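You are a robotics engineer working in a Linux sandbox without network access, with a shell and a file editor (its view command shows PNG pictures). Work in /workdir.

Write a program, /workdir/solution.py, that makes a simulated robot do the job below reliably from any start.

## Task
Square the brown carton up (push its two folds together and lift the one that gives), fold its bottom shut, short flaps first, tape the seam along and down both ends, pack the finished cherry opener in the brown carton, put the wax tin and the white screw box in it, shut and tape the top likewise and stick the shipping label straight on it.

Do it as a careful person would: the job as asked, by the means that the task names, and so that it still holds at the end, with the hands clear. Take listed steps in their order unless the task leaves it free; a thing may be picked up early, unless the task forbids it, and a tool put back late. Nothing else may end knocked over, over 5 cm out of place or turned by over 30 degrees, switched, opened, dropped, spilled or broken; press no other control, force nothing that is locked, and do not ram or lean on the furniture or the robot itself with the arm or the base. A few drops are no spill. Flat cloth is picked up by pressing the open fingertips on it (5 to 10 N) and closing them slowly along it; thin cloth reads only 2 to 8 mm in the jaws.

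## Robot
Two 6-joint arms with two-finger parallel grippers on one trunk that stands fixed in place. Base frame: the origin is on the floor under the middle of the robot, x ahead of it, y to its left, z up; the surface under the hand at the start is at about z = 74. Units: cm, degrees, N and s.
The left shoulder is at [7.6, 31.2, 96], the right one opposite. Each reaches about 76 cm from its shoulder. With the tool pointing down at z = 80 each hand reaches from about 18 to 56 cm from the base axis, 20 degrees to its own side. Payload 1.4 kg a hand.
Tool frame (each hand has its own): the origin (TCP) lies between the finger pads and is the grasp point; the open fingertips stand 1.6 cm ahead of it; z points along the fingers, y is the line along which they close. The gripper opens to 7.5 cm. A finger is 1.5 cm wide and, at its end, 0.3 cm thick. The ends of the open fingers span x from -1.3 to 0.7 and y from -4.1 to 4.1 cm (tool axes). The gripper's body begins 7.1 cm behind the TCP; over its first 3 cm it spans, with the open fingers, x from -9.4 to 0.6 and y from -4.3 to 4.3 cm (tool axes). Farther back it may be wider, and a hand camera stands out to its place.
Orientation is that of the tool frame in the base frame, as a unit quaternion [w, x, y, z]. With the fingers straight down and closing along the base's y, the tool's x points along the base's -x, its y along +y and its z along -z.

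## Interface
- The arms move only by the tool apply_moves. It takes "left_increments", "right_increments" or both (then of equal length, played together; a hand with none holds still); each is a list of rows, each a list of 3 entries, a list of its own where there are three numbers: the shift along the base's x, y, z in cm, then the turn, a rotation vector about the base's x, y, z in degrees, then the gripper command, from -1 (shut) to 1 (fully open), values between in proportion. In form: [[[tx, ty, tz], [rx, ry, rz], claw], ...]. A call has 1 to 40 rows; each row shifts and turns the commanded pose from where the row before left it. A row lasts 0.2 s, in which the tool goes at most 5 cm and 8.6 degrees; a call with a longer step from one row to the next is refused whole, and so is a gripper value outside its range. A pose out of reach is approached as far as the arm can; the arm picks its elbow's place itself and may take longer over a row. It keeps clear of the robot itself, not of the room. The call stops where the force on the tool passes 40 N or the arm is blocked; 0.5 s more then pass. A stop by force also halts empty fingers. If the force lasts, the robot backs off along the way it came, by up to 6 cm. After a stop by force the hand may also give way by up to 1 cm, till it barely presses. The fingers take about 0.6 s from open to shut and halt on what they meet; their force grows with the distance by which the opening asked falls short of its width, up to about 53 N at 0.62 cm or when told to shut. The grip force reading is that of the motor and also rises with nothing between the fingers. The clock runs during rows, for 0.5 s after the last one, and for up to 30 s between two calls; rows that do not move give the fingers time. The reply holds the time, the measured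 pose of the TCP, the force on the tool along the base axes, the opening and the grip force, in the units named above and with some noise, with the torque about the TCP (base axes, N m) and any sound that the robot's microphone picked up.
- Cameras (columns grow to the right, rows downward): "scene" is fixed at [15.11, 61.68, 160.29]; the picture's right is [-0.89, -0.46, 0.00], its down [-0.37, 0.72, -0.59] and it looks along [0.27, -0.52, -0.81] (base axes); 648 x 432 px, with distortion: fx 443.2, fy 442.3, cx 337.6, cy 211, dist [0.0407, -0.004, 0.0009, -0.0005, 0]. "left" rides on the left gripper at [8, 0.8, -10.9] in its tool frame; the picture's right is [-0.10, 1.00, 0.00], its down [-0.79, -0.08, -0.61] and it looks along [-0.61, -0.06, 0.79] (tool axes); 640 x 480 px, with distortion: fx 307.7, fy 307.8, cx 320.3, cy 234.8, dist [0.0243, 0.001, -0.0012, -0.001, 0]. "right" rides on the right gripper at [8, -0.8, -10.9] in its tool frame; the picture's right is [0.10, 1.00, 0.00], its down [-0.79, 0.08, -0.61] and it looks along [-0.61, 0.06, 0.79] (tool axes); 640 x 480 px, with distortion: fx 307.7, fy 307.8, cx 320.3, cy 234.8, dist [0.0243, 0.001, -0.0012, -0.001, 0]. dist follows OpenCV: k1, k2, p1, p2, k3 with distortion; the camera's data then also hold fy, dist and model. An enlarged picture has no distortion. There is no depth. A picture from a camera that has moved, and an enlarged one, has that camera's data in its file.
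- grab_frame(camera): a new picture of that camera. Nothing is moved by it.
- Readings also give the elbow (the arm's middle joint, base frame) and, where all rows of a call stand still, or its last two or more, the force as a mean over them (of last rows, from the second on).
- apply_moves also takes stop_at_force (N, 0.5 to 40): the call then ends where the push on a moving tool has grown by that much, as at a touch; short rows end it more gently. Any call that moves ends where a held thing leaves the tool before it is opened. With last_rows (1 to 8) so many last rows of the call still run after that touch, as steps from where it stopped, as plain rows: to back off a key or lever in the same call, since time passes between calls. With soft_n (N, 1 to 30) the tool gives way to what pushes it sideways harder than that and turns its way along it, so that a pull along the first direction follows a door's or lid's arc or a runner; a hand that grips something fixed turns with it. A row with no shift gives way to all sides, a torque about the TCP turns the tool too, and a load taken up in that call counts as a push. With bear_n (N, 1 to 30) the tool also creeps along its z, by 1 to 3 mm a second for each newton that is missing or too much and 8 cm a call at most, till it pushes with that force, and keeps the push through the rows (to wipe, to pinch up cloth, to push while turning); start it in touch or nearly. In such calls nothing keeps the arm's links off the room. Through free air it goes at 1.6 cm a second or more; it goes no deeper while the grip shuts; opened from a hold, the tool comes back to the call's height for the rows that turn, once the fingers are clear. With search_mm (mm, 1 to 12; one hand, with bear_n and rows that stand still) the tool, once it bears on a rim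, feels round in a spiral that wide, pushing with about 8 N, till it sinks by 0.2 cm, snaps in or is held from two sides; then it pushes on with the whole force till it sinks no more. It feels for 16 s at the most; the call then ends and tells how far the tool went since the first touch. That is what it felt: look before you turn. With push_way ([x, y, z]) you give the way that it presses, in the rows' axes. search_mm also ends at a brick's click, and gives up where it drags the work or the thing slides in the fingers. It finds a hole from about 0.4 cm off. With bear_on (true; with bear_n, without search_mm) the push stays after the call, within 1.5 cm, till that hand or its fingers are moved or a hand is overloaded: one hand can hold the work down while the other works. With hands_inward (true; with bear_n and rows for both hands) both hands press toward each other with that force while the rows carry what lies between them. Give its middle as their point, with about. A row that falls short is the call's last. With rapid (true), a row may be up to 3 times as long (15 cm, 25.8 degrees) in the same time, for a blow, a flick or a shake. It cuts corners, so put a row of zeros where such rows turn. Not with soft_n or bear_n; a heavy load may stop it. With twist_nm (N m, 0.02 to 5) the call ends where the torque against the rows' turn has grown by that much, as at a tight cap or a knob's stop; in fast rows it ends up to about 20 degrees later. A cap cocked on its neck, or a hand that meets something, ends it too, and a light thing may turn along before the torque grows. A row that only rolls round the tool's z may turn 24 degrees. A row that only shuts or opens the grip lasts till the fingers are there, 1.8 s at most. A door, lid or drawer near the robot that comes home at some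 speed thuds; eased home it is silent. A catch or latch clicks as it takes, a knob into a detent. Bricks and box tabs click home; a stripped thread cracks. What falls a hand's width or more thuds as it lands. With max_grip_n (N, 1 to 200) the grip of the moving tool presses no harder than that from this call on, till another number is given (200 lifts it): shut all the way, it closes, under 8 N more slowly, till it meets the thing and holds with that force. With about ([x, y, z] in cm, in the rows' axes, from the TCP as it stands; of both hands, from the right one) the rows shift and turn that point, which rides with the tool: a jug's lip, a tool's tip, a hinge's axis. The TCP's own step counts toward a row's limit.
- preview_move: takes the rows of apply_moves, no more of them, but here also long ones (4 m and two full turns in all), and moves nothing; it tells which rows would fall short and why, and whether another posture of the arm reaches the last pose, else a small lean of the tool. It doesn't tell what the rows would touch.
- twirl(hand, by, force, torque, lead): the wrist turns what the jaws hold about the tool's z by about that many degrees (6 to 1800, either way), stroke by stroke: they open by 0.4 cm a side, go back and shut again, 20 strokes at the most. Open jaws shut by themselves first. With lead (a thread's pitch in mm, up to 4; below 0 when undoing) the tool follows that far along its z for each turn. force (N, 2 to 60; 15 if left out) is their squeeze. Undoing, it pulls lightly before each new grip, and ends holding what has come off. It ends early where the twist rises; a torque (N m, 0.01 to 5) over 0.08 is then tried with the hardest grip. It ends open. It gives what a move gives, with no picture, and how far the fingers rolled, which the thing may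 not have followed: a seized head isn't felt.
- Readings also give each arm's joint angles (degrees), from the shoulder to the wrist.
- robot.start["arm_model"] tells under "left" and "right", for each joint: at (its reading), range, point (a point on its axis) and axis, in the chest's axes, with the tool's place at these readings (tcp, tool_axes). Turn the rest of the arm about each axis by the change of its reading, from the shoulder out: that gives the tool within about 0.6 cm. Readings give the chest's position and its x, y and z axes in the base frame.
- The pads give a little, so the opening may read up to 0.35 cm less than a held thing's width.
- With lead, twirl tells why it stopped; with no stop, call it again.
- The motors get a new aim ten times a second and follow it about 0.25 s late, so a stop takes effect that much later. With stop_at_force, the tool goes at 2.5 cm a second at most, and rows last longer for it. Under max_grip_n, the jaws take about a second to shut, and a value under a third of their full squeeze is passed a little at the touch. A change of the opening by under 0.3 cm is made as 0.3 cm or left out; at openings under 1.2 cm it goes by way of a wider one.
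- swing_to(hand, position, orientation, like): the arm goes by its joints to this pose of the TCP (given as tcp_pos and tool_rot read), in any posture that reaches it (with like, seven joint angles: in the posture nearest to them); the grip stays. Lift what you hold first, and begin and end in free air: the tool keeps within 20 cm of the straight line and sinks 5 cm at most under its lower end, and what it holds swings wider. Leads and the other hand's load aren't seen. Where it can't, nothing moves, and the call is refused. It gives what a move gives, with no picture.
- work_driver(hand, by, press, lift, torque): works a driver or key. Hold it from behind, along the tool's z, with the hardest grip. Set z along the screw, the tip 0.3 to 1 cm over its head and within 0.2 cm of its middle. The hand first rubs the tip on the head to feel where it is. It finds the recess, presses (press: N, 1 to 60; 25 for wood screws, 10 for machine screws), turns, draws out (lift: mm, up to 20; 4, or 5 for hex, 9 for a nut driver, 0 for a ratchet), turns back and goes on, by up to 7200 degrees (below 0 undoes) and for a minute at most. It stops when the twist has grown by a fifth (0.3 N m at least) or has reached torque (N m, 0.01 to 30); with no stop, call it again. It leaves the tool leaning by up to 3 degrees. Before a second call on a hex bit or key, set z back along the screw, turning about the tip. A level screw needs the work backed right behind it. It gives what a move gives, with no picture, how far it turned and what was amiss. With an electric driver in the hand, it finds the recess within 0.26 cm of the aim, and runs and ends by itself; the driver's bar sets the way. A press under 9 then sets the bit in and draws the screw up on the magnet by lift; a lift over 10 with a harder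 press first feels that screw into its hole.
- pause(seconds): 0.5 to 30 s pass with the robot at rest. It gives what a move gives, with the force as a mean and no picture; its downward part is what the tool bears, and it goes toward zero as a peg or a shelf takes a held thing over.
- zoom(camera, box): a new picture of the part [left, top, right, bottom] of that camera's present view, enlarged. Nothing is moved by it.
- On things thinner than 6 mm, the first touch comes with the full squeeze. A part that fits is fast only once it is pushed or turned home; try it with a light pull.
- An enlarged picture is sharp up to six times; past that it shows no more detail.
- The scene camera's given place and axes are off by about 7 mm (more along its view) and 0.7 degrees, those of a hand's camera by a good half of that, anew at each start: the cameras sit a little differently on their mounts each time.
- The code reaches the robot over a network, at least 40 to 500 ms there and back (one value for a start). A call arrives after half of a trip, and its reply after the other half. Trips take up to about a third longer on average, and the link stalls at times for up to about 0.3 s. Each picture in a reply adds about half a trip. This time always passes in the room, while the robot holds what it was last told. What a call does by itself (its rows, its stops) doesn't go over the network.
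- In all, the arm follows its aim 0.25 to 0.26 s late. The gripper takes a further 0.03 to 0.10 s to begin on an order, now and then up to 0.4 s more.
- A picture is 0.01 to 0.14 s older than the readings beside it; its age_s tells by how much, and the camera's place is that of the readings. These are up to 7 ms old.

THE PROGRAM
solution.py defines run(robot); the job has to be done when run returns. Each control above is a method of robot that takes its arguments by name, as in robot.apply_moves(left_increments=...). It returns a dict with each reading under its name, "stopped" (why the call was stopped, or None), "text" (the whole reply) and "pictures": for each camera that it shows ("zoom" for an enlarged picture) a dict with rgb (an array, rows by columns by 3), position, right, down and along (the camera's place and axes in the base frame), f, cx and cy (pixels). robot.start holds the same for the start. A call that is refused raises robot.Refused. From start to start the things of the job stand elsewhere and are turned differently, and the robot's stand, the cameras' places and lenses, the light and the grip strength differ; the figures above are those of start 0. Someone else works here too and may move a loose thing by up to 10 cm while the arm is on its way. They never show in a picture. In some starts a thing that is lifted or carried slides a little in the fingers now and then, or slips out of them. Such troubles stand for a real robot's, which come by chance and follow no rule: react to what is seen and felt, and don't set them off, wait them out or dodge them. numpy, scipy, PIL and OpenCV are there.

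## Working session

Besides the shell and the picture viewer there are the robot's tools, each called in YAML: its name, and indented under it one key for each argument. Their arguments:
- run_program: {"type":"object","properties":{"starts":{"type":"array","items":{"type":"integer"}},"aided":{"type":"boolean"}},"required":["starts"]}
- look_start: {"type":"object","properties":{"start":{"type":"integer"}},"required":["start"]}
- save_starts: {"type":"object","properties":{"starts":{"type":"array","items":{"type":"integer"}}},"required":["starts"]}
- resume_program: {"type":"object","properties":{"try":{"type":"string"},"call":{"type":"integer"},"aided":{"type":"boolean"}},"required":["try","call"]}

Start 0 reads:
t: 0.0
left_tcp_pos: [25.55, 47.35, 98.32]
left_tool_rot: [0.002, -0.004, 1.0, 0.011]
left_force: [0.3, 0.4, 0.2]
left_torque: [0.0, 0.01, -0.01]
left_opening: 7.5
left_grip_force: 0.0
left_joint angles: [-35.4, 4.4, 0.0, 99.3, 75.4, 90.9, -35.0]
left_elbow: [9.3, 32.31, 122.3]
right_tcp_pos: [30.46, -13.77, 95.66]
right_tool_rot: [0.003, 0.001, 1.0, 0.005]
right_force: [-0.3, -0.3, 0.2]
right_torque: [0.0, 0.01, 0.01]
right_opening: 7.5
right_grip_force: 0.0
right_joint angles: [29.1, 12.6, 0.0, 95.8, 71.1, 89.6, 29.2]
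right_elbow: [12.81, -26.2, 121.8]
chest position: [0.01, -0.01, 95.99]
chest axes: [[1.0, 0.0, 0.0], [0.0, 1.0, 0.0], [0.0, 0.0, 1.0]]
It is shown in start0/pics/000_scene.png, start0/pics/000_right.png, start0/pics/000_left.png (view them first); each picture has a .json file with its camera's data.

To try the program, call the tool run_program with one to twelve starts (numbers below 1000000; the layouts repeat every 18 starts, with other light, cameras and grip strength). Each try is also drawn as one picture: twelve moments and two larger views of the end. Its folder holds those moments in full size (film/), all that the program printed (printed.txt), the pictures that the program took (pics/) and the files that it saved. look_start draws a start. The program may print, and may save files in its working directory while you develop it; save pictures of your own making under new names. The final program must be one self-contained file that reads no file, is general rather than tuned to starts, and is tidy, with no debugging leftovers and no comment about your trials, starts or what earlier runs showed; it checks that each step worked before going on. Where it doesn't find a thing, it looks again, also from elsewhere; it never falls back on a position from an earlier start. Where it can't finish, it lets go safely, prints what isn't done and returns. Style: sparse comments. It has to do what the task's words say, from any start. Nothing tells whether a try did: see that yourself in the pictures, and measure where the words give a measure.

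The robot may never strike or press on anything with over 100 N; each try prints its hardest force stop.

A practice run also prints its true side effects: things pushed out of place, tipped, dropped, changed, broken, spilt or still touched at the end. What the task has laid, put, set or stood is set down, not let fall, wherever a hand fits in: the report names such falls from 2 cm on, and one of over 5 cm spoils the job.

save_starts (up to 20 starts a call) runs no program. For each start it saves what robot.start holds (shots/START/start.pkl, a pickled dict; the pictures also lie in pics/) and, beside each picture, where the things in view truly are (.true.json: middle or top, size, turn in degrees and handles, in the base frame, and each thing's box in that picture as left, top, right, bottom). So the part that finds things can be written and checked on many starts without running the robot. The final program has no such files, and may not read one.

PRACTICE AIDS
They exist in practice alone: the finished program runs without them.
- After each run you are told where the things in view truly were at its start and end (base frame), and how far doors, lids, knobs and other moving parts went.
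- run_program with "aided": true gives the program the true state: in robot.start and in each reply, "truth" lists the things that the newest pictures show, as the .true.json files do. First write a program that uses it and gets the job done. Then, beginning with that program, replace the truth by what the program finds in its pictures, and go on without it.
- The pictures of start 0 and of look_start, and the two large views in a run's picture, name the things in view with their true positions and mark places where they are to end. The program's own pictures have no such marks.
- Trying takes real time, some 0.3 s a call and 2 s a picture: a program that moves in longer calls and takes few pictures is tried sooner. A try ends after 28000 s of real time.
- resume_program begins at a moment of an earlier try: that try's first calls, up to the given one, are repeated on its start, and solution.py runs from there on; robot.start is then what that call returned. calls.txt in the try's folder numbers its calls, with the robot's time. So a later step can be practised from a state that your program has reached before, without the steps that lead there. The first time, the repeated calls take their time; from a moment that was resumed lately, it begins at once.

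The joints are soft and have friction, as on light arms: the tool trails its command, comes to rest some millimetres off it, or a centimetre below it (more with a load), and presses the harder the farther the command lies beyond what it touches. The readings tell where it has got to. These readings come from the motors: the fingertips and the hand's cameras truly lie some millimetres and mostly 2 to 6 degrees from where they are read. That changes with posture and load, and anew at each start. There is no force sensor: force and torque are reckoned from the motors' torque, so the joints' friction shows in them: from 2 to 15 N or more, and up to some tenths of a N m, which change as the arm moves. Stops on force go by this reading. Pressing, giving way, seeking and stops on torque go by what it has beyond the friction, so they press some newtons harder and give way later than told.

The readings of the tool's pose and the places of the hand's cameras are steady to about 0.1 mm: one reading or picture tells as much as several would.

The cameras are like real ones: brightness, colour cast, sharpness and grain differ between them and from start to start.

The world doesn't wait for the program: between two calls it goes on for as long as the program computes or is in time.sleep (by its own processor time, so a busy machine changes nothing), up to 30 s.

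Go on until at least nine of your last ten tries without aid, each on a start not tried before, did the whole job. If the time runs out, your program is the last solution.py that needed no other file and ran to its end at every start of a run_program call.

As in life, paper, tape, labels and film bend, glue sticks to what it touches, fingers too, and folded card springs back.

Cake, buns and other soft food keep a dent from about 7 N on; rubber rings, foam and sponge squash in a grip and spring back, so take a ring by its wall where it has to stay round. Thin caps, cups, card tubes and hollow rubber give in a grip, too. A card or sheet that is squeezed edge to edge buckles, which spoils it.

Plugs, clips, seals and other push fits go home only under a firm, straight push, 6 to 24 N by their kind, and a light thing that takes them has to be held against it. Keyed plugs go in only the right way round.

```bash
cd /workdir; ls -laR . | head -50; cat start0/pics/*.json; nproc; free -g; python3 -V
```

```text
.:
total 16
drwxr-xr-x  4 agent agent 4096 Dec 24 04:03 .
drwxr-xr-x 22 root  root  4096 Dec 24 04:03 ..
drwxr-xr-x  2 agent agent 4096 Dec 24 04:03 pics
drwxr-xr-x  3 agent agent 4096 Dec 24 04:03 start0

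./pics:
total 8
drwxr-xr-x 2 agent agent 4096 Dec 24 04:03 .
drwxr-xr-x 4 agent agent 4096 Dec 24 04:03 ..

./start0:
total 12
drwxr-xr-x 3 agent agent 4096 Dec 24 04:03 .
drwxr-xr-x 4 agent agent 4096 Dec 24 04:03 ..
drwxr-xr-x 2 agent agent 4096 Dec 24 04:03 pics

./start0/pics:
total 1216
drwxr-xr-x 2 agent agent   4096 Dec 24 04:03 .
drwxr-xr-x 3 agent agent   4096 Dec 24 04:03 ..
-rw-r--r-- 1 agent agent    272 Jan  1  1970 000_left.json
-rw-r--r-- 1 agent agent 431952 Jan  1  1970 000_left.png
-rw-r--r-- 1 agent agent    274 Jan  1  1970 000_right.json
-rw-r--r-- 1 agent agent 404845 Jan  1  1970 000_right.png
-rw-r--r-- 1 agent agent    275 Jan  1  1970 000_scene.json
-rw-r--r-- 1 agent agent 384230 Jan  1  1970 000_scene.png
{"position": [17.62, 47.84, 109.2], "right": [0.0898, 0.9957, 0.0218], "down": [0.7853, -0.0842, 0.6134], "along": [0.6126, -0.038, -0.7895], "f": 307.7, "cx": 320.3, "cy": 234.8, "fy": 307.8, "dist": [0.0243, 0.001, -0.0012, -0.001, 0], "model": "radial", "age_s": 0.032}{"position": [22.45, -14.64, 106.59], "right": [-0.0959, 0.9953, 0.0094], "down": [0.7838, 0.0697, 0.6171], "along": [0.6136, 0.0667, -0.7868], "f": 307.7, "cx": 320.3, "cy": 234.8, "fy": 307.8, "dist": [0.0243, 0.001, -0.0012, -0.001, 0], "model": "radial", "age_s": 0.042}{"position": [15.11, 61.68, 160.29], "right": [-0.8868, -0.4622, 0.0], "down": [-0.3735, 0.7167, -0.5889], "along": [0.2722, -0.5223, -0.8082], "f": 443.2, "cx": 337.6, "cy": 211.0, "fy": 442.3, "dist": [0.0407, -0.004, 0.0009, -0.0005, 0], "model": "radial", "age_s": 0.038}2
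               total        used        free      shared  buff/cache   available
Mem:               3           0           3           0           0           3
Swap:              0           0           0
Python 3.13.15
```

View /workdir/start0/pics/000_scene.png

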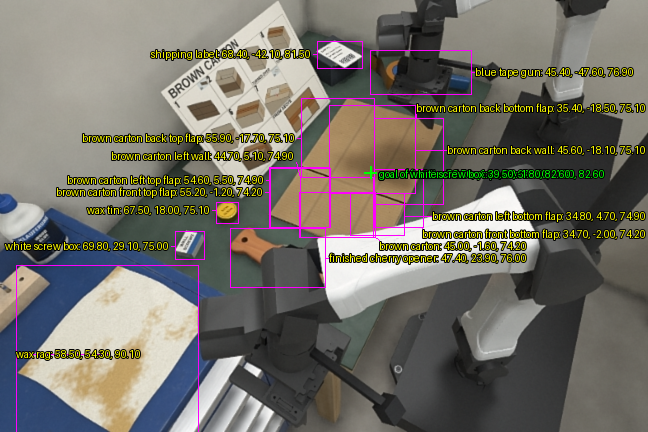

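View /workdir/start0/pics/000_right.png

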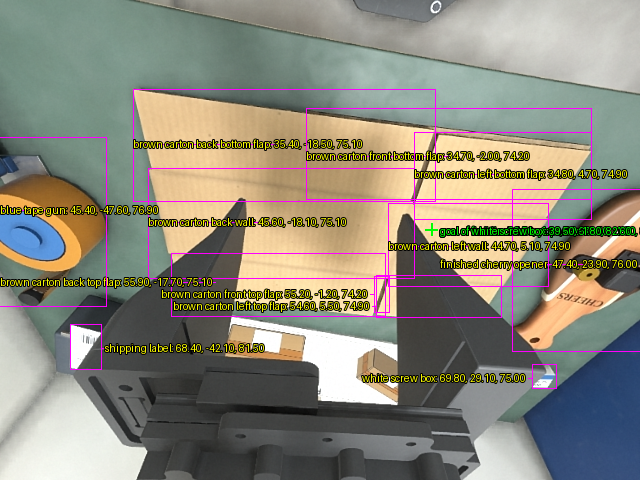

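View /workdir/start0/pics/000_left.png

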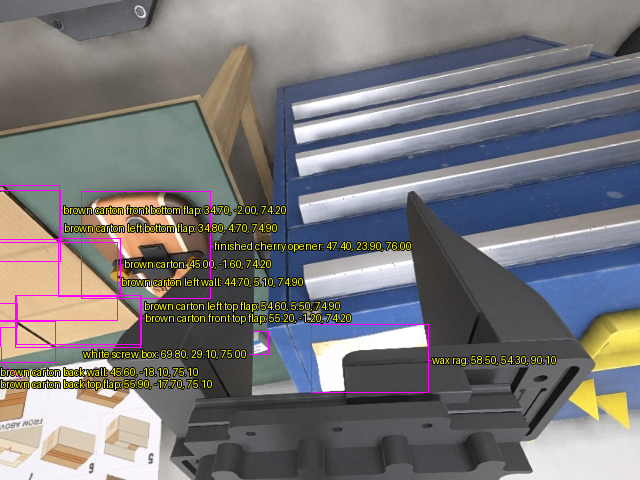

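save_starts:
  starts: [0,1,2,3,4,5,6,7,8,9,10,11,12,13,14,15,16,17]

```text
shots/0: start.pkl, pics/000_scene.true.json, pics/000_right.true.json, pics/000_left.true.json
shots/1: start.pkl, pics/000_scene.true.json, pics/000_right.true.json, pics/000_left.true.json
shots/2: start.pkl, pics/000_scene.true.json, pics/000_right.true.json, pics/000_left.true.json
shots/3: start.pkl, pics/000_scene.true.json, pics/000_right.true.json, pics/000_left.true.json
shots/4: start.pkl, pics/000_scene.true.json, pics/000_right.true.json, pics/000_left.true.json
shots/5: start.pkl, pics/000_scene.true.json, pics/000_right.true.json, pics/000_left.true.json
shots/6: start.pkl, pics/000_scene.true.json, pics/000_right.true.json, pics/000_left.true.json
shots/7: start.pkl, pics/000_scene.true.json, pics/000_right.true.json, pics/000_left.true.json
shots/8: start.pkl, pics/000_scene.true.json, pics/000_right.true.json, pics/000_left.true.json
shots/9: start.pkl, pics/000_scene.true.json, pics/000_right.true.json, pics/000_left.true.json
shots/10: start.pkl, pics/000_scene.true.json, pics/000_right.true.json, pics/000_left.true.json
shots/11: start.pkl, pics/000_scene.true.json, pics/000_right.true.json, pics/000_left.true.json
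shots/12: start.pkl, pics/000_scene.true.json, pics/000_right.true.json, pics/000_left.true.json
shots/13: start.pkl, pics/000_scene.true.json, pics/000_right.true.json, pics/000_left.true.json
shots/14: start.pkl, pics/000_scene.true.json, pics/000_right.true.json, pics/000_left.true.json
shots/15: start.pkl, pics/000_scene.true.json, pics/000_right.true.json, pics/000_left.true.json
shots/16: start.pkl, pics/000_scene.true.json, pics/000_right.true.json, pics/000_left.true.json
shots/17: start.pkl, pics/000_scene.true.json, pics/000_right.true.json, pics/000_left.true.json
```

look_start:
  start: 1

```text
t: 0.0
left_tcp_pos: [27.76, 28.28, 102.25]
left_tool_rot: [0.002, -0.001, 1.0, 0.003]
left_force: [0.6, -0.7, -0.6]
left_torque: [0.01, 0.02, -0.01]
left_opening: 7.5
left_grip_force: 0.0
left_joint angles: [4.0, -1.7, 0.0, 96.6, 84.9, 90.4, 4.1]
left_elbow: [7.19, 29.9, 122.4]
right_tcp_pos: [27.08, -4.61, 95.72]
right_tool_rot: [0.006, -0.001, 1.0, 0.002]
right_force: [0.3, 0.4, 0.2]
right_torque: [0.0, 0.0, 0.01]
right_opening: 7.5
right_grip_force: 0.1
right_joint angles: [45.1, 18.8, 0.0, 87.6, 72.9, 90.3, 44.9]
right_elbow: [13.4, -22.59, 121.01]
chest position: [-0.01, 0.01, 96.01]
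chest axes: [[1.0, 0.0, 0.0], [0.0, 1.0, 0.0], [0.0, 0.0, 1.0]]
pictures: runs/002_start1/pics/000_scene.png, runs/002_start1/pics/000_right.png, runs/002_start1/pics/000_left.png
```

```bash
cd /workdir; cat shots/0/pics/000_scene.true.json | python3 -m json.tool --compact | sed 's/},{/},\n{/g'; python3 -c "
import pickle
d=pickle.load(open('shots/0/start.pkl','rb'))
for k,v in d.items():
    if k=='pictures':
        for c,p in v.items(): print(c,{a:(b if a!='rgb' else b.shape) for a,b in p.items()})
    else: print(k,v)
"; pip list 2>/dev/null
```

```text
{"time_s":0.0,"things":[{"name":"brown carton","centre":[45.0,-1.6,74.2],"size":[30.0,12.1,0.4],"yaw":-88.0,"tilt":0,"foot_top_z":[74.0,74.3],"box":[299,192,375,237]},
{"name":"finished cherry opener","centre":[47.4,23.9,76.0],"size":[28.0,14.6,4.1],"yaw":175.0,"tilt":0,"foot_top_z":[74.0,78.1],"handles":[[44.0,24.3,77.2]],"box":[230,228,325,287]},
{"name":"brown carton inside","top":[39.5,-1.8,82.6],"size":[28.8,15.3],"yaw":-88.0},
{"name":"wax tin","centre":[67.5,18.0,75.1],"size":[5.0,5.0,2.2],"yaw":78.0,"tilt":0,"foot_top_z":[74.0,76.2],"box":[216,202,238,223]},
{"name":"white screw box","centre":[69.8,29.1,75.0],"size":[5.5,4.0,2.0],"yaw":-77.0,"tilt":0,"foot_top_z":[74.0,76.0],"box":[175,231,204,259]},
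{"name":"shipping label","centre":[68.4,-42.1,81.5],"size":[7.6,11.4,0.0],"yaw":-106.0,"tilt":0,"foot_top_z":[81.4,81.6],"box":[317,41,362,68]},
{"name":"brown carton back bottom flap","centre":[35.4,-18.5,75.1],"handles":[[32.2,-23.5,75.1]],"moves":"turns","axis":[0.04,-1.0,0.0],"pivot":[39.6,-18.3,75.1],"now":0.0,"shut_open":[90.0,0.0],"box":[374,118,443,204]},
{"name":"brown carton front bottom flap","centre":[34.7,-2.0,74.2],"handles":[[31.2,2.7,74.2]],"moves":"turns","axis":[-0.04,1.0,0.0],"pivot":[38.9,-1.9,74.2],"now":0.0,"shut_open":[90.0,0.0],"box":[374,169,423,227]},
{"name":"brown carton back wall","centre":[45.6,-18.1,75.1],"moves":"turns","axis":[-1.0,-0.04,0.0],"pivot":[46.3,-33.1,74.9],"now":178.0,"shut_open":[90.0,0.0],"box":[329,105,415,193]},
{"name":"brown carton left bottom flap","centre":[34.8,4.7,74.9],"handles":[[31.6,2.0,74.9]],"moves":"turns","axis":[0.04,-1.0,0.03],"pivot":[39.0,4.9,74.9],"now":0.0,"shut_open":[90.0,0.0],"box":[350,193,404,235]},
{"name":"brown carton left wall","centre":[44.7,5.1,74.9],"moves":"turns","axis":[-1.0,-0.04,0.0],"pivot":[45.0,-3.1,75.0],"now":2.0,"shut_open":[90.0,0.0],"box":[300,177,373,237]},
{"name":"brown carton back top flap","centre":[55.9,-17.7,75.1],"handles":[[59.2,-17.5,75.1]],"moves":"turns","axis":[-0.04,1.0,0.0],"pivot":[51.7,-17.8,75.1],"now":0.0,"shut_open":[90.0,0.0],"box":[301,98,374,177]},
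{"name":"wax rag","centre":[58.5,54.3,90.1],"corners":[[68.6,64.9,90.1],[47.7,64.8,90.1],[47.8,44.1,90.1],[68.7,44.1,90.1]],"top_z":90.3,"own_corners":[[47.7,64.8,90.1],[47.8,44.1,90.1],[68.7,44.1,90.1],[68.6,64.9,90.1]],"lies_open":1.0,"box":[16,265,198,440]},
{"name":"brown carton front top flap","centre":[55.2,-1.2,74.2],"handles":[[58.6,-1.1,74.2]],"moves":"turns","axis":[0.04,-1.0,0.0],"pivot":[51.0,-1.4,74.2],"now":0.0,"shut_open":[90.0,0.0],"box":[269,167,329,227]},
{"name":"brown carton left top flap","centre":[54.6,5.5,74.9],"handles":[[57.9,5.7,74.9]],"moves":"turns","axis":[-0.04,1.0,-0.03],"pivot":[50.4,5.4,74.9],"now":0.0,"shut_open":[90.0,0.0],"box":[270,168,330,227]},
{"name":"blue tape gun","centre":[45.4,-47.6,76.9],"size":[30.7,12.5,5.8],"yaw":10.0,"tilt":0,"foot_top_z":[74.0,79.8],"handles":[[36.5,-50.9,76.9]],"box":[370,50,471,94]}]}
stopped None
text t: 0.0
left_tcp_pos: [25.55, 47.35, 98.32]
left_tool_rot: [0.002, -0.004, 1.0, 0.011]
left_force: [0.3, 0.4, 0.2]
left_torque: [0.0, 0.01, -0.01]
left_opening: 7.5
left_grip_force: 0.0
left_joint angles: [-35.4, 4.4, 0.0, 99.3, 75.4, 90.9, -35.0]
left_elbow: [9.3, 32.31, 122.3]
right_tcp_pos: [30.46, -13.77, 95.66]
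right_tool_rot: [0.003, 0.001, 1.0, 0.005]
right_force: [-0.3, -0.3, 0.2]
right_torque: [0.0, 0.01, 0.01]
right_opening: 7.5
right_grip_force: 0.0
right_joint angles: [29.1, 12.6, 0.0, 95.8, 71.1, 89.6, 29.2]
right_elbow: [12.81, -26.2, 121.8]
chest position: [0.01, -0.01, 95.99]
chest axes: [[1.0, 0.0, 0.0], [0.0, 1.0, 0.0], [0.0, 0.0, 1.0]]
t 0.0
left_tcp_pos [25.55, 47.35, 98.32]
left_tool_rot [0.002, -0.004, 1.0, 0.011]
left_force [0.3, 0.4, 0.2]
left_torque [0.0, 0.01, -0.01]
left_opening 7.5
left_grip_force 0.0
left_joint angles [-35.4, 4.4, 0.0, 99.3, 75.4, 90.9, -35.0]
left_elbow [9.3, 32.31, 122.3]
right_tcp_pos [30.46, -13.77, 95.66]
right_tool_rot [0.003, 0.001, 1.0, 0.005]
right_force [-0.3, -0.3, 0.2]
right_torque [0.0, 0.01, 0.01]
right_opening 7.5
right_grip_force 0.0
right_joint angles [29.1, 12.6, 0.0, 95.8, 71.1, 89.6, 29.2]
right_elbow [12.81, -26.2, 121.8]
chest position [0.01, -0.01, 95.99]
chest axes [[1.0, 0.0, 0.0], [0.0, 1.0, 0.0], [0.0, 0.0, 1.0]]
scene {'position': array([ 15.11,  61.68, 160.29]), 'right': array([-0.8868, -0.4622,  0.    ]), 'down': array([-0.3735,  0.7167, -0.5889]), 'along': array([ 0.2722, -0.5223, -0.8082]), 'f': 443.2, 'cx': 337.6, 'cy': 211.0, 'fy': 442.3, 'dist': array([ 0.0407, -0.004 ,  0.0009, -0.0005,  0.    ]), 'model': 'radial', 'age_s': 0.038, 'rgb': (432, 648, 3)}
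right {'position': array([ 22.45, -14.64, 106.59]), 'right': array([-0.0959,  0.9953,  0.0094]), 'down': array([0.7838, 0.0697, 0.6171]), 'along': array([ 0.6136,  0.0667, -0.7868]), 'f': 307.7, 'cx': 320.3, 'cy': 234.8, 'fy': 307.8, 'dist': array([ 0.0243,  0.001 , -0.0012, -0.001 ,  0.    ]), 'model': 'radial', 'age_s': 0.042, 'rgb': (480, 640, 3)}
left {'position': array([ 17.62,  47.84, 109.2 ]), 'right': array([0.0898, 0.9957, 0.0218]), 'down': array([ 0.7853, -0.0842,  0.6134]), 'along': array([ 0.6126, -0.038 , -0.7895]), 'f': 307.7, 'cx': 320.3, 'cy': 234.8, 'fy': 307.8, 'dist': array([ 0.0243,  0.001 , -0.0012, -0.001 ,  0.    ]), 'model': 'radial', 'age_s': 0.032, 'rgb': (480, 640, 3)}
arm_model {'left': {'at': [-35.45, 4.38, 0.0, 99.31, 75.43, 90.94, -35.01], 'range': [[-148.0, 173.0], [-88.0, 118.0], [0.0, 0.0], [2.0, 175.0], [-88.0, 88.0], [2.0, 178.0], [-118.0, 118.0]], 'point': [[6.0, 30.0, -4.09], [7.63, 31.16, 0.0], [7.63, 31.16, 0.0], [9.27, 32.33, 26.32], [29.82, 46.96, 26.36], [33.13, 49.31, 19.02], [29.92, 47.1, 15.43]], 'axis': [[0.0, 0.0, -1.0], [-0.58, 0.8146, 0.0], [0.0, 0.0, 0.0], [-0.58, 0.8146, 0.0], [-0.58, 0.8146, 0.0], [0.8145, 0.5799, 0.0155], [-0.0031, -0.0223, 0.9997]], 'slides': [False, False, False, False, False, False, False], 'tcp': [25.56, 47.36, 2.32], 'tool_axes': [[-1.0, -0.0078, -0.0033], [-0.0078, 0.9997, 0.0222], [0.0031, 0.0223, -0.9997]]}, 'right': {'at': [29.12, 12.57, 0.0, 95.82, 71.08, 89.6, 29.22], 'range': [[-148.0, 173.0], [-88.0, 118.0], [0.0, 0.0], [2.0, 175.0], [-88.0, 88.0], [2.0, 178.0], [-118.0, 118.0]], 'point': [[6.0, -30.0, -4.09], [7.75, -29.02, 0.0], [7.75, -29.02, 0.0], [12.77, -26.23, 25.77], [34.73, -13.99, 23.73], [38.24, -12.04, 16.37], [34.81, -13.92, 12.8]], 'axis': [[0.0, 0.0, 1.0], [-0.4867, 0.8736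, 0.0], [0.0, 0.0, 0.0], [-0.4867, 0.8736, 0.0], [-0.4867, 0.8736, 0.0], [-0.8735, -0.4867, -0.0093], [0.0047, 0.0107, -0.9999]], 'slides': [False, False, False, False, False, False, False], 'tcp': [30.47, -13.77, -0.32], 'tool_axes': [[-1.0, 0.0016, -0.0047], [0.0015, 0.9999, 0.0107], [0.0047, 0.0107, -0.9999]]}}
```

View /workdir/runs/002_start1/pics/000_scene.png

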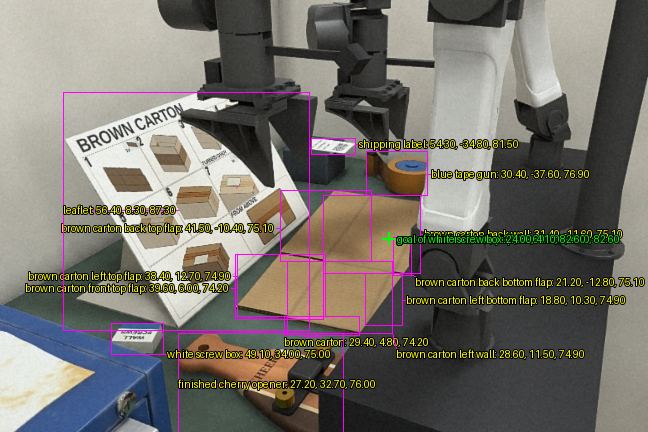

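```bash
cd /workdir; mkdir -p dev; cat > dev/summ.py <<'E'
import json,pickle,numpy as np,cv2,sys
from PIL import Image
ims=[]
for s in range(18):
    d=pickle.load(open(f'shots/{s}/start.pkl','rb'))
    T={}
    for c in ['scene','left','right']:
        for t in json.load(open(f'shots/{s}/pics/000_{c}.true.json'))['things']:
            T[t['name']]=t
    print('==',s,'cam',d['scene']['position'],d['scene']['along'],d['scene']['f'],d['scene']['rgb'].shape,'L',d['left_tcp_pos'],'R',d['right_tcp_pos'],d['chest position'])
    for n,t in T.items():
        if 'flap' in n or 'wall' in n: continue
        print('   ',n,t.get('centre',t.get('top')),t.get('size'),t.get('yaw'),t.get('foot_top_z'),t.get('handles',''))
    ims.append(cv2.resize(d['scene']['rgb'],(648,432)))
for k in range(2):
    Image.fromarray(np.vstack([np.hstack(ims[9*k+3*i:9*k+3*i+3]) for i in range(3)])).save(f'dev/scenes{k}.png')
E
python3 dev/summ.py
```

```text
Traceback (most recent call last):
  File "/workdir/dev/summ.py", line 10, in <module>
    print('==',s,'cam',d['scene']['position'],d['scene']['along'],d['scene']['f'],d['scene']['rgb'].shape,'L',d['left_tcp_pos'],'R',d['right_tcp_pos'],d['chest position'])
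                       ~^^^^^^^^^
KeyError: 'scene'
```

View /workdir/dev/scenes0.png

```text
The path /workdir/dev/scenes0.png does not exist. Please provide a valid path.
```

View /workdir/dev/scenes1.png

```text
The path /workdir/dev/scenes1.png does not exist. Please provide a valid path.
```

```bash
cd /workdir; sed -i "s/d\['scene'\]/d['pictures']['scene']/g" dev/summ.py; python3 dev/summ.py
```

```text
== 0 cam [ 15.11  61.68 160.29] [ 0.2722 -0.5223 -0.8082] 443.2 (432, 648, 3) L [25.55, 47.35, 98.32] R [30.46, -13.77, 95.66] [0.01, -0.01, 95.99]
    brown carton [45.0, -1.6, 74.2] [30.0, 12.1, 0.4] -88.0 [74.0, 74.3] 
    finished cherry opener [47.4, 23.9, 76.0] [28.0, 14.6, 4.1] 175.0 [74.0, 78.1] [[44.0, 24.3, 77.2]]
    brown carton inside [39.5, -1.8, 82.6] [28.8, 15.3] -88.0 None 
    wax tin [67.5, 18.0, 75.1] [5.0, 5.0, 2.2] 78.0 [74.0, 76.2] 
    white screw box [69.8, 29.1, 75.0] [5.5, 4.0, 2.0] -77.0 [74.0, 76.0] 
    shipping label [68.4, -42.1, 81.5] [7.6, 11.4, 0.0] -106.0 [81.4, 81.6] 
    wax rag [58.5, 54.3, 90.1] None None None 
    blue tape gun [45.4, -47.6, 76.9] [30.7, 12.5, 5.8] 10.0 [74.0, 79.8] [[36.5, -50.9, 76.9]]
== 1 cam [ -4.7   82.93 125.75] [ 0.3914 -0.8194 -0.4187] 594.7 (432, 648, 3) L [27.76, 28.28, 102.25] R [27.08, -4.61, 95.72] [-0.01, 0.01, 96.01]
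    brown carton [29.4, 4.8, 74.2] [30.0, 12.1, 0.4] -83.0 [74.0, 74.3] 
    finished cherry opener [27.2, 32.7, 76.0] [28.0, 14.6, 4.1] -180.0 [74.0, 78.1] [[23.7, 32.7, 77.2]]
    brown carton inside [24.0, 4.1, 82.6] [28.8, 15.3] -83.0 None 
    wax tin [47.8, 42.0, 75.1] [5.0, 5.0, 2.2] -175.0 [74.0, 76.2] 
    white screw box [49.1, 34.0, 75.0] [5.5, 4.0, 2.0] 23.0 [74.0, 76.0] 
    shipping label [54.3, -34.8, 81.5] [7.6, 11.4, 0.0] -85.0 [81.4, 81.6] 
    leaflet [56.4, 8.3, 87.3] [42.0, 19.3, 26.5] -89.0 [74.0, 100.5] 
    blue tape gun [30.4, -37.6, 76.9] [30.7, 12.5, 5.8] 10.0 [74.0, 79.8] [[21.5, -40.9, 76.9]]
== 2 cam [ 16.24   6.35 180.64] [ 0.3082 -0.0299 -0.9509] 531.0 (432, 648, 3) L [36.68, 24.58, 95.67] R [25.82, -8.65, 99.51] [-0.01, -0.0, 96.01]
    brown carton [46.1, 2.9, 74.2] [30.0, 12.1, 0.4] -97.0 [74.0, 74.3] 
    finished cherry opener [41.7, 31.9, 76.0] [28.0, 14.6, 4.1] -177.0 [74.0, 78.1] [[38.2, 31.7, 77.2]]
    brown carton inside [40.7, 3.6, 82.6] [28.8, 15.3] -97.0 None 
    wax tin [60.8, 27.0, 75.1] [5.0, 5.0, 2.2] -13.0 [74.0, 76.2] 
    white screw box [72.6, 36.7, 75.0] [5.5, 4.0, 2.0] -45.0 [74.0, 76.0] 
    shipping label [76.4, -35.1, 81.5] [7.6, 11.4, 0.0] -105.0 [81.4, 81.6] 
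    blue tape gun [45.4, -37.6, 76.9] [30.7, 12.5, 5.8] 10.0 [74.0, 79.8] [[36.5, -40.9, 76.9]]
== 3 cam [ -9.83 -25.94 214.91] [ 0.3172  0.1524 -0.936 ] 594.7 (432, 648, 3) L [27.11, 45.21, 95.57] R [30.51, -13.73, 98.65] [-0.0, 0.01, 96.0]
    brown carton [30.9, -8.0, 74.2] [30.0, 12.1, 0.4] -78.0 [74.0, 74.3] 
    finished cherry opener [32.4, 24.4, 76.0] [28.0, 14.6, 4.1] -175.0 [74.0, 78.1] [[28.9, 24.1, 77.2]]
    brown carton inside [25.6, -9.1, 82.6] [28.8, 15.3] -78.0 None 
    wax tin [59.4, 26.0, 75.1] [5.0, 5.0, 2.2] 79.0 [74.0, 76.2] 
    white screw box [54.5, 17.3, 75.0] [5.5, 4.0, 2.0] -101.0 [74.0, 76.0] 
    shipping label [55.5, -46.0, 81.5] [7.6, 11.4, 0.0] -56.0 [81.4, 81.6] 
    wax rag [43.5, 54.3, 90.1] None None None 
    leaflet [61.2, -13.2, 87.3] [42.0, 19.3, 26.5] -90.0 [74.0, 100.5] 
== 4 cam [-23.88 121.75 205.5 ] [ 0.3052 -0.6694 -0.6773] 594.7 (432, 648, 3) L [31.58, 54.12, 95.72] R [31.68, -10.76, 95.68] [-0.01, -0.0, 95.99]
    brown carton [34.5, -2.8, 74.2] [30.0, 12.1, 0.4] -90.0 [74.0, 74.3] 
    finished cherry opener [34.0, 24.0, 76.0] [28.0, 14.6, 4.1] 180.0 [74.0, 78.1] [[30.5, 24.0, 77.2]]
    brown carton inside [29.0, -2.8, 82.6] [28.8, 15.3] -90.0 None 
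    wax tin [63.1, 22.3, 75.1] [5.0, 5.0, 2.2] -179.0 [74.0, 76.2] 
    white screw box [62.8, 30.7, 75.0] [5.5, 4.0, 2.0] -32.0 [74.0, 76.0] 
    shipping label [59.5, -44.0, 81.5] [7.6, 11.4, 0.0] -90.0 [81.4, 81.6] 
    wax rag [48.5, 54.3, 90.1] None None None 
    disc magnet [48.6, 79.6, 90.6] [2.2, 2.2, 0.4] 0.0 [90.4, 90.8] 
== 5 cam [ -3.39 108.42 214.74] [ 0.3413 -0.534  -0.7735] 594.7 (432, 648, 3) L [30.27, 25.23, 101.46] R [27.23, -3.14, 95.62] [0.02, 0.0, 95.99]
    brown carton [47.1, 11.8, 74.2] [30.0, 12.1, 0.4] -93.0 [74.0, 74.3] 
    finished cherry opener [43.7, 41.6, 76.0] [28.0, 14.6, 4.1] -179.0 [74.0, 78.1] [[40.2, 41.5, 77.2]]
    brown carton inside [41.6, 12.0, 82.6] [28.8, 15.3] -93.0 None 
    wax tin [68.8, 29.9, 75.1] [5.0, 5.0, 2.2] 39.0 [74.0, 76.2] 
    white screw box [76.6, 39.2, 75.0] [5.5, 4.0, 2.0] -104.0 [74.0, 76.0] 
    shipping label [76.1, -29.7, 81.5] [7.6, 11.4, 0.0] -125.0 [81.4, 81.6] 
    blue tape gun [45.4, -32.6, 76.9] [30.7, 12.5, 5.8] 10.0 [74.0, 79.8] [[36.5, -35.9, 76.9]]
== 6 cam [ 14.68  -2.45 179.03] [ 0.231  -0.0247 -0.9726] 560.1 (432, 648, 3) L [35.1, 18.19, 95.61] R [27.13, -4.89, 95.66] [0.02, 0.01, 96.01]
    brown carton [40.5, 1.7, 74.2] [30.0, 12.1, 0.4] -81.0 [74.0, 74.3] 
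    finished cherry opener [37.4, 37.4, 76.0] [28.0, 14.6, 4.1] 177.0 [74.0, 78.1] [[34.0, 37.5, 77.2]]
    brown carton inside [35.1, 0.9, 82.6] [28.8, 15.3] -81.0 None 
    wax tin [57.4, 32.2, 75.1] [5.0, 5.0, 2.2] -9.0 [74.0, 76.2] 
    white screw box [70.4, 26.8, 75.0] [5.5, 4.0, 2.0] -30.0 [74.0, 76.0] 
    shipping label [63.6, -37.0, 81.5] [7.6, 11.4, 0.0] -98.0 [81.4, 81.6] 
    blue tape gun [40.4, -37.6, 76.9] [30.7, 12.5, 5.8] 10.0 [74.0, 79.8] [[31.5, -40.9, 76.9]]
    leaflet [69.1, -3.5, 87.3] [42.0, 19.3, 26.5] -83.0 [74.0, 100.5] 
== 7 cam [  1.19  28.31 211.32] [ 0.31   -0.1879 -0.932 ] 594.7 (432, 648, 3) L [33.58, 21.03, 95.61] R [32.1, -9.79, 95.66] [0.01, 0.01, 96.0]
    brown carton [34.5, 2.2, 74.2] [30.0, 12.1, 0.4] -90.0 [74.0, 74.3] 
    finished cherry opener [41.8, 31.8, 76.0] [28.0, 14.6, 4.1] -2.0 [74.0, 78.1] [[45.3, 31.7, 77.2]]
    brown carton inside [29.0, 2.2, 82.6] [28.8, 15.3] -90.0 None 
    wax tin [61.6, 25.1, 75.1] [5.0, 5.0, 2.2] -37.0 [74.0, 76.2] 
    white screw box [54.1, -5.9, 75.0] [5.5, 4.0, 2.0] 114.0 [74.0, 76.0] 
    shipping label [59.5, -39.0, 81.5] [7.6, 11.4, 0.0] -90.0 [81.4, 81.6] 
    blue tape gun [35.4, -42.6, 76.9] [30.7, 12.5, 5.8] 10.0 [74.0, 79.8] [[26.5, -45.9, 76.9]]
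    leaflet [67.9, -7.0, 87.3] [42.0, 19.3, 26.5] -90.0 [74.0, 100.5] 
== 8 cam [  2.76   0.82 148.6 ] [ 0.5372  0.0601 -0.8413] 239.3 (432, 648, 3) L [27.4, 58.02, 95.76] R [26.78, -5.12, 95.71] [-0.01, -0.0, 95.99]
    brown carton [31.0, 2.0, 74.2] [30.0, 12.1, 0.4] -86.0 [74.0, 74.3] 
    finished cherry opener [29.5, 33.7, 76.0] [28.0, 14.6, 4.1] 179.0 [74.0, 78.1] [[26.0, 33.8, 77.2]]
    brown carton inside [25.6, 1.6, 82.6] [28.8, 15.3] -86.0 None 
    wax tin [57.7, 39.3, 75.1] [5.0, 5.0, 2.2] -120.0 [74.0, 76.2] 
    white screw box [52.1, 27.1, 75.0] [5.5, 4.0, 2.0] 43.0 [74.0, 76.0] 
    shipping label [61.6, -34.7, 81.5] [7.6, 11.4, 0.0] -93.0 [81.4, 81.6] 
    wax rag [43.5, 64.3, 90.1] None None None 
    leaflet [58.8, -2.3, 87.3] [42.0, 19.3, 26.5] -85.0 [74.0, 100.5] 
== 9 cam [ -6.66  20.83 213.03] [ 0.3479 -0.0753 -0.9345] 594.7 (432, 648, 3) L [23.96, 59.93, 95.78] R [27.01, -3.71, 95.72] [0.0, 0.0, 95.99]
    brown carton [39.5, 12.2, 74.2] [30.0, 12.1, 0.4] -90.0 [74.0, 74.3] 
    finished cherry opener [39.0, 39.0, 76.0] [28.0, 14.6, 4.1] 180.0 [74.0, 78.1] [[35.5, 39.0, 77.2]]
    brown carton inside [34.0, 12.2, 82.6] [28.8, 15.3] -90.0 None 
    wax tin [60.0, 28.4, 75.1] [5.0, 5.0, 2.2] 12.0 [74.0, 76.2] 
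    white screw box [68.7, 40.5, 75.0] [5.5, 4.0, 2.0] -148.0 [74.0, 76.0] 
    shipping label [64.5, -29.0, 81.5] [7.6, 11.4, 0.0] -90.0 [81.4, 81.6] 
    wax rag [53.5, 69.3, 90.1] None None None 
    blue tape gun [40.4, -32.6, 76.9] [30.7, 12.5, 5.8] 10.0 [74.0, 79.8] [[31.5, -35.9, 76.9]]
== 10 cam [ 12.02  -5.28 184.03] [ 0.2279 -0.113  -0.9671] 502.2 (432, 648, 3) L [35.79, 16.73, 95.38] R [25.63, -46.89, 100.9] [0.01, 0.0, 96.0]
    brown carton [35.7, -8.3, 74.2] [30.0, 12.1, 0.4] -96.0 [74.0, 74.3] 
    finished cherry opener [31.1, 21.9, 76.0] [28.0, 14.6, 4.1] -179.0 [74.0, 78.1] [[27.6, 21.9, 77.2]]
    brown carton inside [30.3, -7.8, 82.6] [28.8, 15.3] -96.0 None 
    wax tin [50.5, 25.0, 75.1] [5.0, 5.0, 2.2] 150.0 [74.0, 76.2] 
    white screw box [62.9, 28.1, 75.0] [5.5, 4.0, 2.0] 23.0 [74.0, 76.0] 
    shipping label [65.0, -45.5, 81.5] [7.6, 11.4, 0.0] -81.0 [81.4, 81.6] 
    blue tape gun [35.4, -47.6, 76.9] [30.7, 12.5, 5.8] 10.0 [74.0, 79.8] [[26.5, -50.9, 76.9]]
== 11 cam [-44.71 148.86 221.96] [ 0.4062 -0.6668 -0.6248] 594.7 (432, 648, 3) L [34.92, 18.59, 95.65] R [26.48, -6.36, 101.18] [0.01, -0.02, 95.98]
    brown carton [38.0, 2.8, 74.2] [30.0, 12.1, 0.4] -77.0 [74.0, 74.3] 
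    finished cherry opener [45.6, 29.6, 76.0] [28.0, 14.6, 4.1] 179.0 [74.0, 78.1] [[42.1, 29.6, 77.2]]
    brown carton inside [32.7, 1.6, 82.6] [28.8, 15.3] -77.0 None 
    wax tin [67.1, 32.2, 75.1] [5.0, 5.0, 2.2] 132.0 [74.0, 76.2] 
    white screw box [65.5, 16.7, 75.0] [5.5, 4.0, 2.0] -1.0 [74.0, 76.0] 
    shipping label [76.8, -39.0, 81.5] [7.6, 11.4, 0.0] -85.0 [81.4, 81.6] 
== 12 cam [  9.62  28.88 181.44] [ 0.3128 -0.1912 -0.9304] 582.8 (432, 648, 3) L [29.61, 26.09, 102.0] R [27.12, -3.81, 95.62] [0.01, 0.0, 95.99]
    brown carton [34.5, 7.2, 74.2] [30.0, 12.1, 0.4] -90.0 [74.0, 74.3] 
    finished cherry opener [34.0, 34.0, 76.0] [28.0, 14.6, 4.1] 180.0 [74.0, 78.1] [[30.5, 34.0, 77.2]]
    brown carton inside [29.0, 7.2, 82.6] [28.8, 15.3] -90.0 None 
    wax tin [61.3, 23.8, 75.1] [5.0, 5.0, 2.2] 100.0 [74.0, 76.2] 
    white screw box [62.1, 38.3, 75.0] [5.5, 4.0, 2.0] -37.0 [74.0, 76.0] 
    shipping label [59.5, -34.0, 81.5] [7.6, 11.4, 0.0] -90.0 [81.4, 81.6] 
    blue tape gun [35.4, -37.6, 76.9] [30.7, 12.5, 5.8] 10.0 [74.0, 79.8] [[26.5, -40.9, 76.9]]
    leaflet [67.9, -2.0, 87.3] [42.0, 19.3, 26.5] -90.0 [74.0, 100.5] 
== 13 cam [ 19.15  -0.93 182.97] [ 0.2232 -0.0074 -0.9747] 470.6 (432, 648, 3) L [35.79, 17.01, 95.67] R [34.82, -18.62, 95.59] [-0.0, 0.02, 96.01]
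    brown carton [39.5, -2.8, 74.2] [30.0, 12.1, 0.4] -90.0 [74.0, 74.3] 
    finished cherry opener [39.0, 24.0, 76.0] [28.0, 14.6, 4.1] 180.0 [74.0, 78.1] [[35.5, 24.0, 77.2]]
    brown carton inside [34.0, -2.8, 82.6] [28.8, 15.3] -90.0 None 
    wax tin [59.0, 30.3, 75.1] [5.0, 5.0, 2.2] 144.0 [74.0, 76.2] 
    white screw box [58.9, 0.7, 75.0] [5.5, 4.0, 2.0] -70.0 [74.0, 76.0] 
    shipping label [64.5, -44.0, 81.5] [7.6, 11.4, 0.0] -90.0 [81.4, 81.6] 
    blue tape gun [40.4, -47.6, 76.9] [30.7, 12.5, 5.8] 10.0 [74.0, 79.8] [[31.5, -50.9, 76.9]]
    leaflet [72.9, -12.0, 87.3] [42.0, 19.3, 26.5] -90.0 [74.0, 100.5] 
== 14 cam [-39.58 158.02 226.23] [ 0.3533 -0.6885 -0.6333] 594.7 (432, 648, 3) L [24.21, 48.44, 99.38] R [31.7, -9.29, 95.65] [0.01, -0.01, 96.0]
    brown carton [35.8, 0.5, 74.2] [30.0, 12.1, 0.4] -96.0 [74.0, 74.3] 
    finished cherry opener [40.0, 30.8, 76.0] [28.0, 14.6, 4.1] 174.0 [74.0, 78.1] [[36.5, 31.1, 77.2]]
    brown carton inside [30.3, 1.1, 82.6] [28.8, 15.3] -96.0 None 
    wax tin [60.0, 28.8, 75.1] [5.0, 5.0, 2.2] -141.0 [74.0, 76.2] 
    white screw box [63.5, 18.6, 75.0] [5.5, 4.0, 2.0] 111.0 [74.0, 76.0] 
    shipping label [63.3, -39.1, 81.5] [7.6, 11.4, 0.0] -77.0 [81.4, 81.6] 
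    wax rag [53.5, 59.3, 90.1] None None None 
    blue tape gun [40.4, -42.6, 76.9] [30.7, 12.5, 5.8] 10.0 [74.0, 79.8] [[31.5, -45.9, 76.9]]
== 15 cam [ 15.73  18.34 184.3 ] [ 0.2843 -0.0692 -0.9562] 529.1 (432, 648, 3) L [31.41, 28.53, 95.64] R [26.73, -5.73, 95.62] [0.0, 0.0, 96.01]
    brown carton [42.2, 10.0, 74.2] [30.0, 12.1, 0.4] -89.0 [74.0, 74.3] 
    finished cherry opener [44.9, 41.8, 76.0] [28.0, 14.6, 4.1] 179.0 [74.0, 78.1] [[41.4, 41.8, 77.2]]
    brown carton inside [36.7, 9.9, 82.6] [28.8, 15.3] -89.0 None 
    wax tin [69.3, 33.3, 75.1] [5.0, 5.0, 2.2] 88.0 [74.0, 76.2] 
    white screw box [73.8, 41.4, 75.0] [5.5, 4.0, 2.0] -51.0 [74.0, 76.0] 
    shipping label [69.2, -32.8, 81.5] [7.6, 11.4, 0.0] -74.0 [81.4, 81.6] 
    blue tape gun [45.4, -32.6, 76.9] [30.7, 12.5, 5.8] 10.0 [74.0, 79.8] [[36.5, -35.9, 76.9]]
== 16 cam [  5.89  46.53 168.89] [ 0.3648 -0.3389 -0.8672] 436.9 (432, 648, 3) L [22.19, 49.88, 101.94] R [32.75, -7.48, 95.62] [0.01, 0.03, 96.0]
    brown carton [42.1, 4.2, 74.2] [30.0, 12.1, 0.4] -76.0 [74.0, 74.3] 
    finished cherry opener [37.1, 37.5, 76.0] [28.0, 14.6, 4.1] -179.0 [74.0, 78.1] [[33.6, 37.4, 77.2]]
    brown carton inside [36.8, 2.9, 82.6] [28.8, 15.3] -76.0 None 
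    wax tin [67.7, 38.3, 75.1] [5.0, 5.0, 2.2] -147.0 [74.0, 76.2] 
    white screw box [57.1, 31.0, 75.0] [5.5, 4.0, 2.0] 116.0 [74.0, 76.0] 
    shipping label [72.0, -35.8, 81.5] [7.6, 11.4, 0.0] -66.0 [81.4, 81.6] 
    blue tape gun [40.4, -37.6, 76.9] [30.7, 12.5, 5.8] 10.0 [74.0, 79.8] [[31.5, -40.9, 76.9]]
    wax rag [53.5, 64.3, 90.1] None None None 
== 17 cam [ 16.49 -24.01 178.47] [ 0.3054  0.185  -0.9341] 594.7 (432, 648, 3) L [37.31, 24.19, 95.63] R [31.45, -11.49, 95.63] [0.01, -0.01, 95.99]
    brown carton [39.5, 2.2, 74.2] [30.0, 12.1, 0.4] -90.0 [74.0, 74.3] 
    finished cherry opener [39.0, 29.0, 76.0] [28.0, 14.6, 4.1] 180.0 [74.0, 78.1] [[35.5, 29.0, 77.2]]
    brown carton inside [34.0, 2.2, 82.6] [28.8, 15.3] -90.0 None 
    wax tin [58.8, 35.8, 75.1] [5.0, 5.0, 2.2] -170.0 [74.0, 76.2] 
    white screw box [69.3, 25.4, 75.0] [5.5, 4.0, 2.0] 140.0 [74.0, 76.0] 
    shipping label [64.5, -39.0, 81.5] [7.6, 11.4, 0.0] -90.0 [81.4, 81.6] 
    blue tape gun [40.4, -42.6, 76.9] [30.7, 12.5, 5.8] 10.0 [74.0, 79.8] [[31.5, -45.9, 76.9]]
    wax rag [53.5, 59.3, 90.1] None None None 
```

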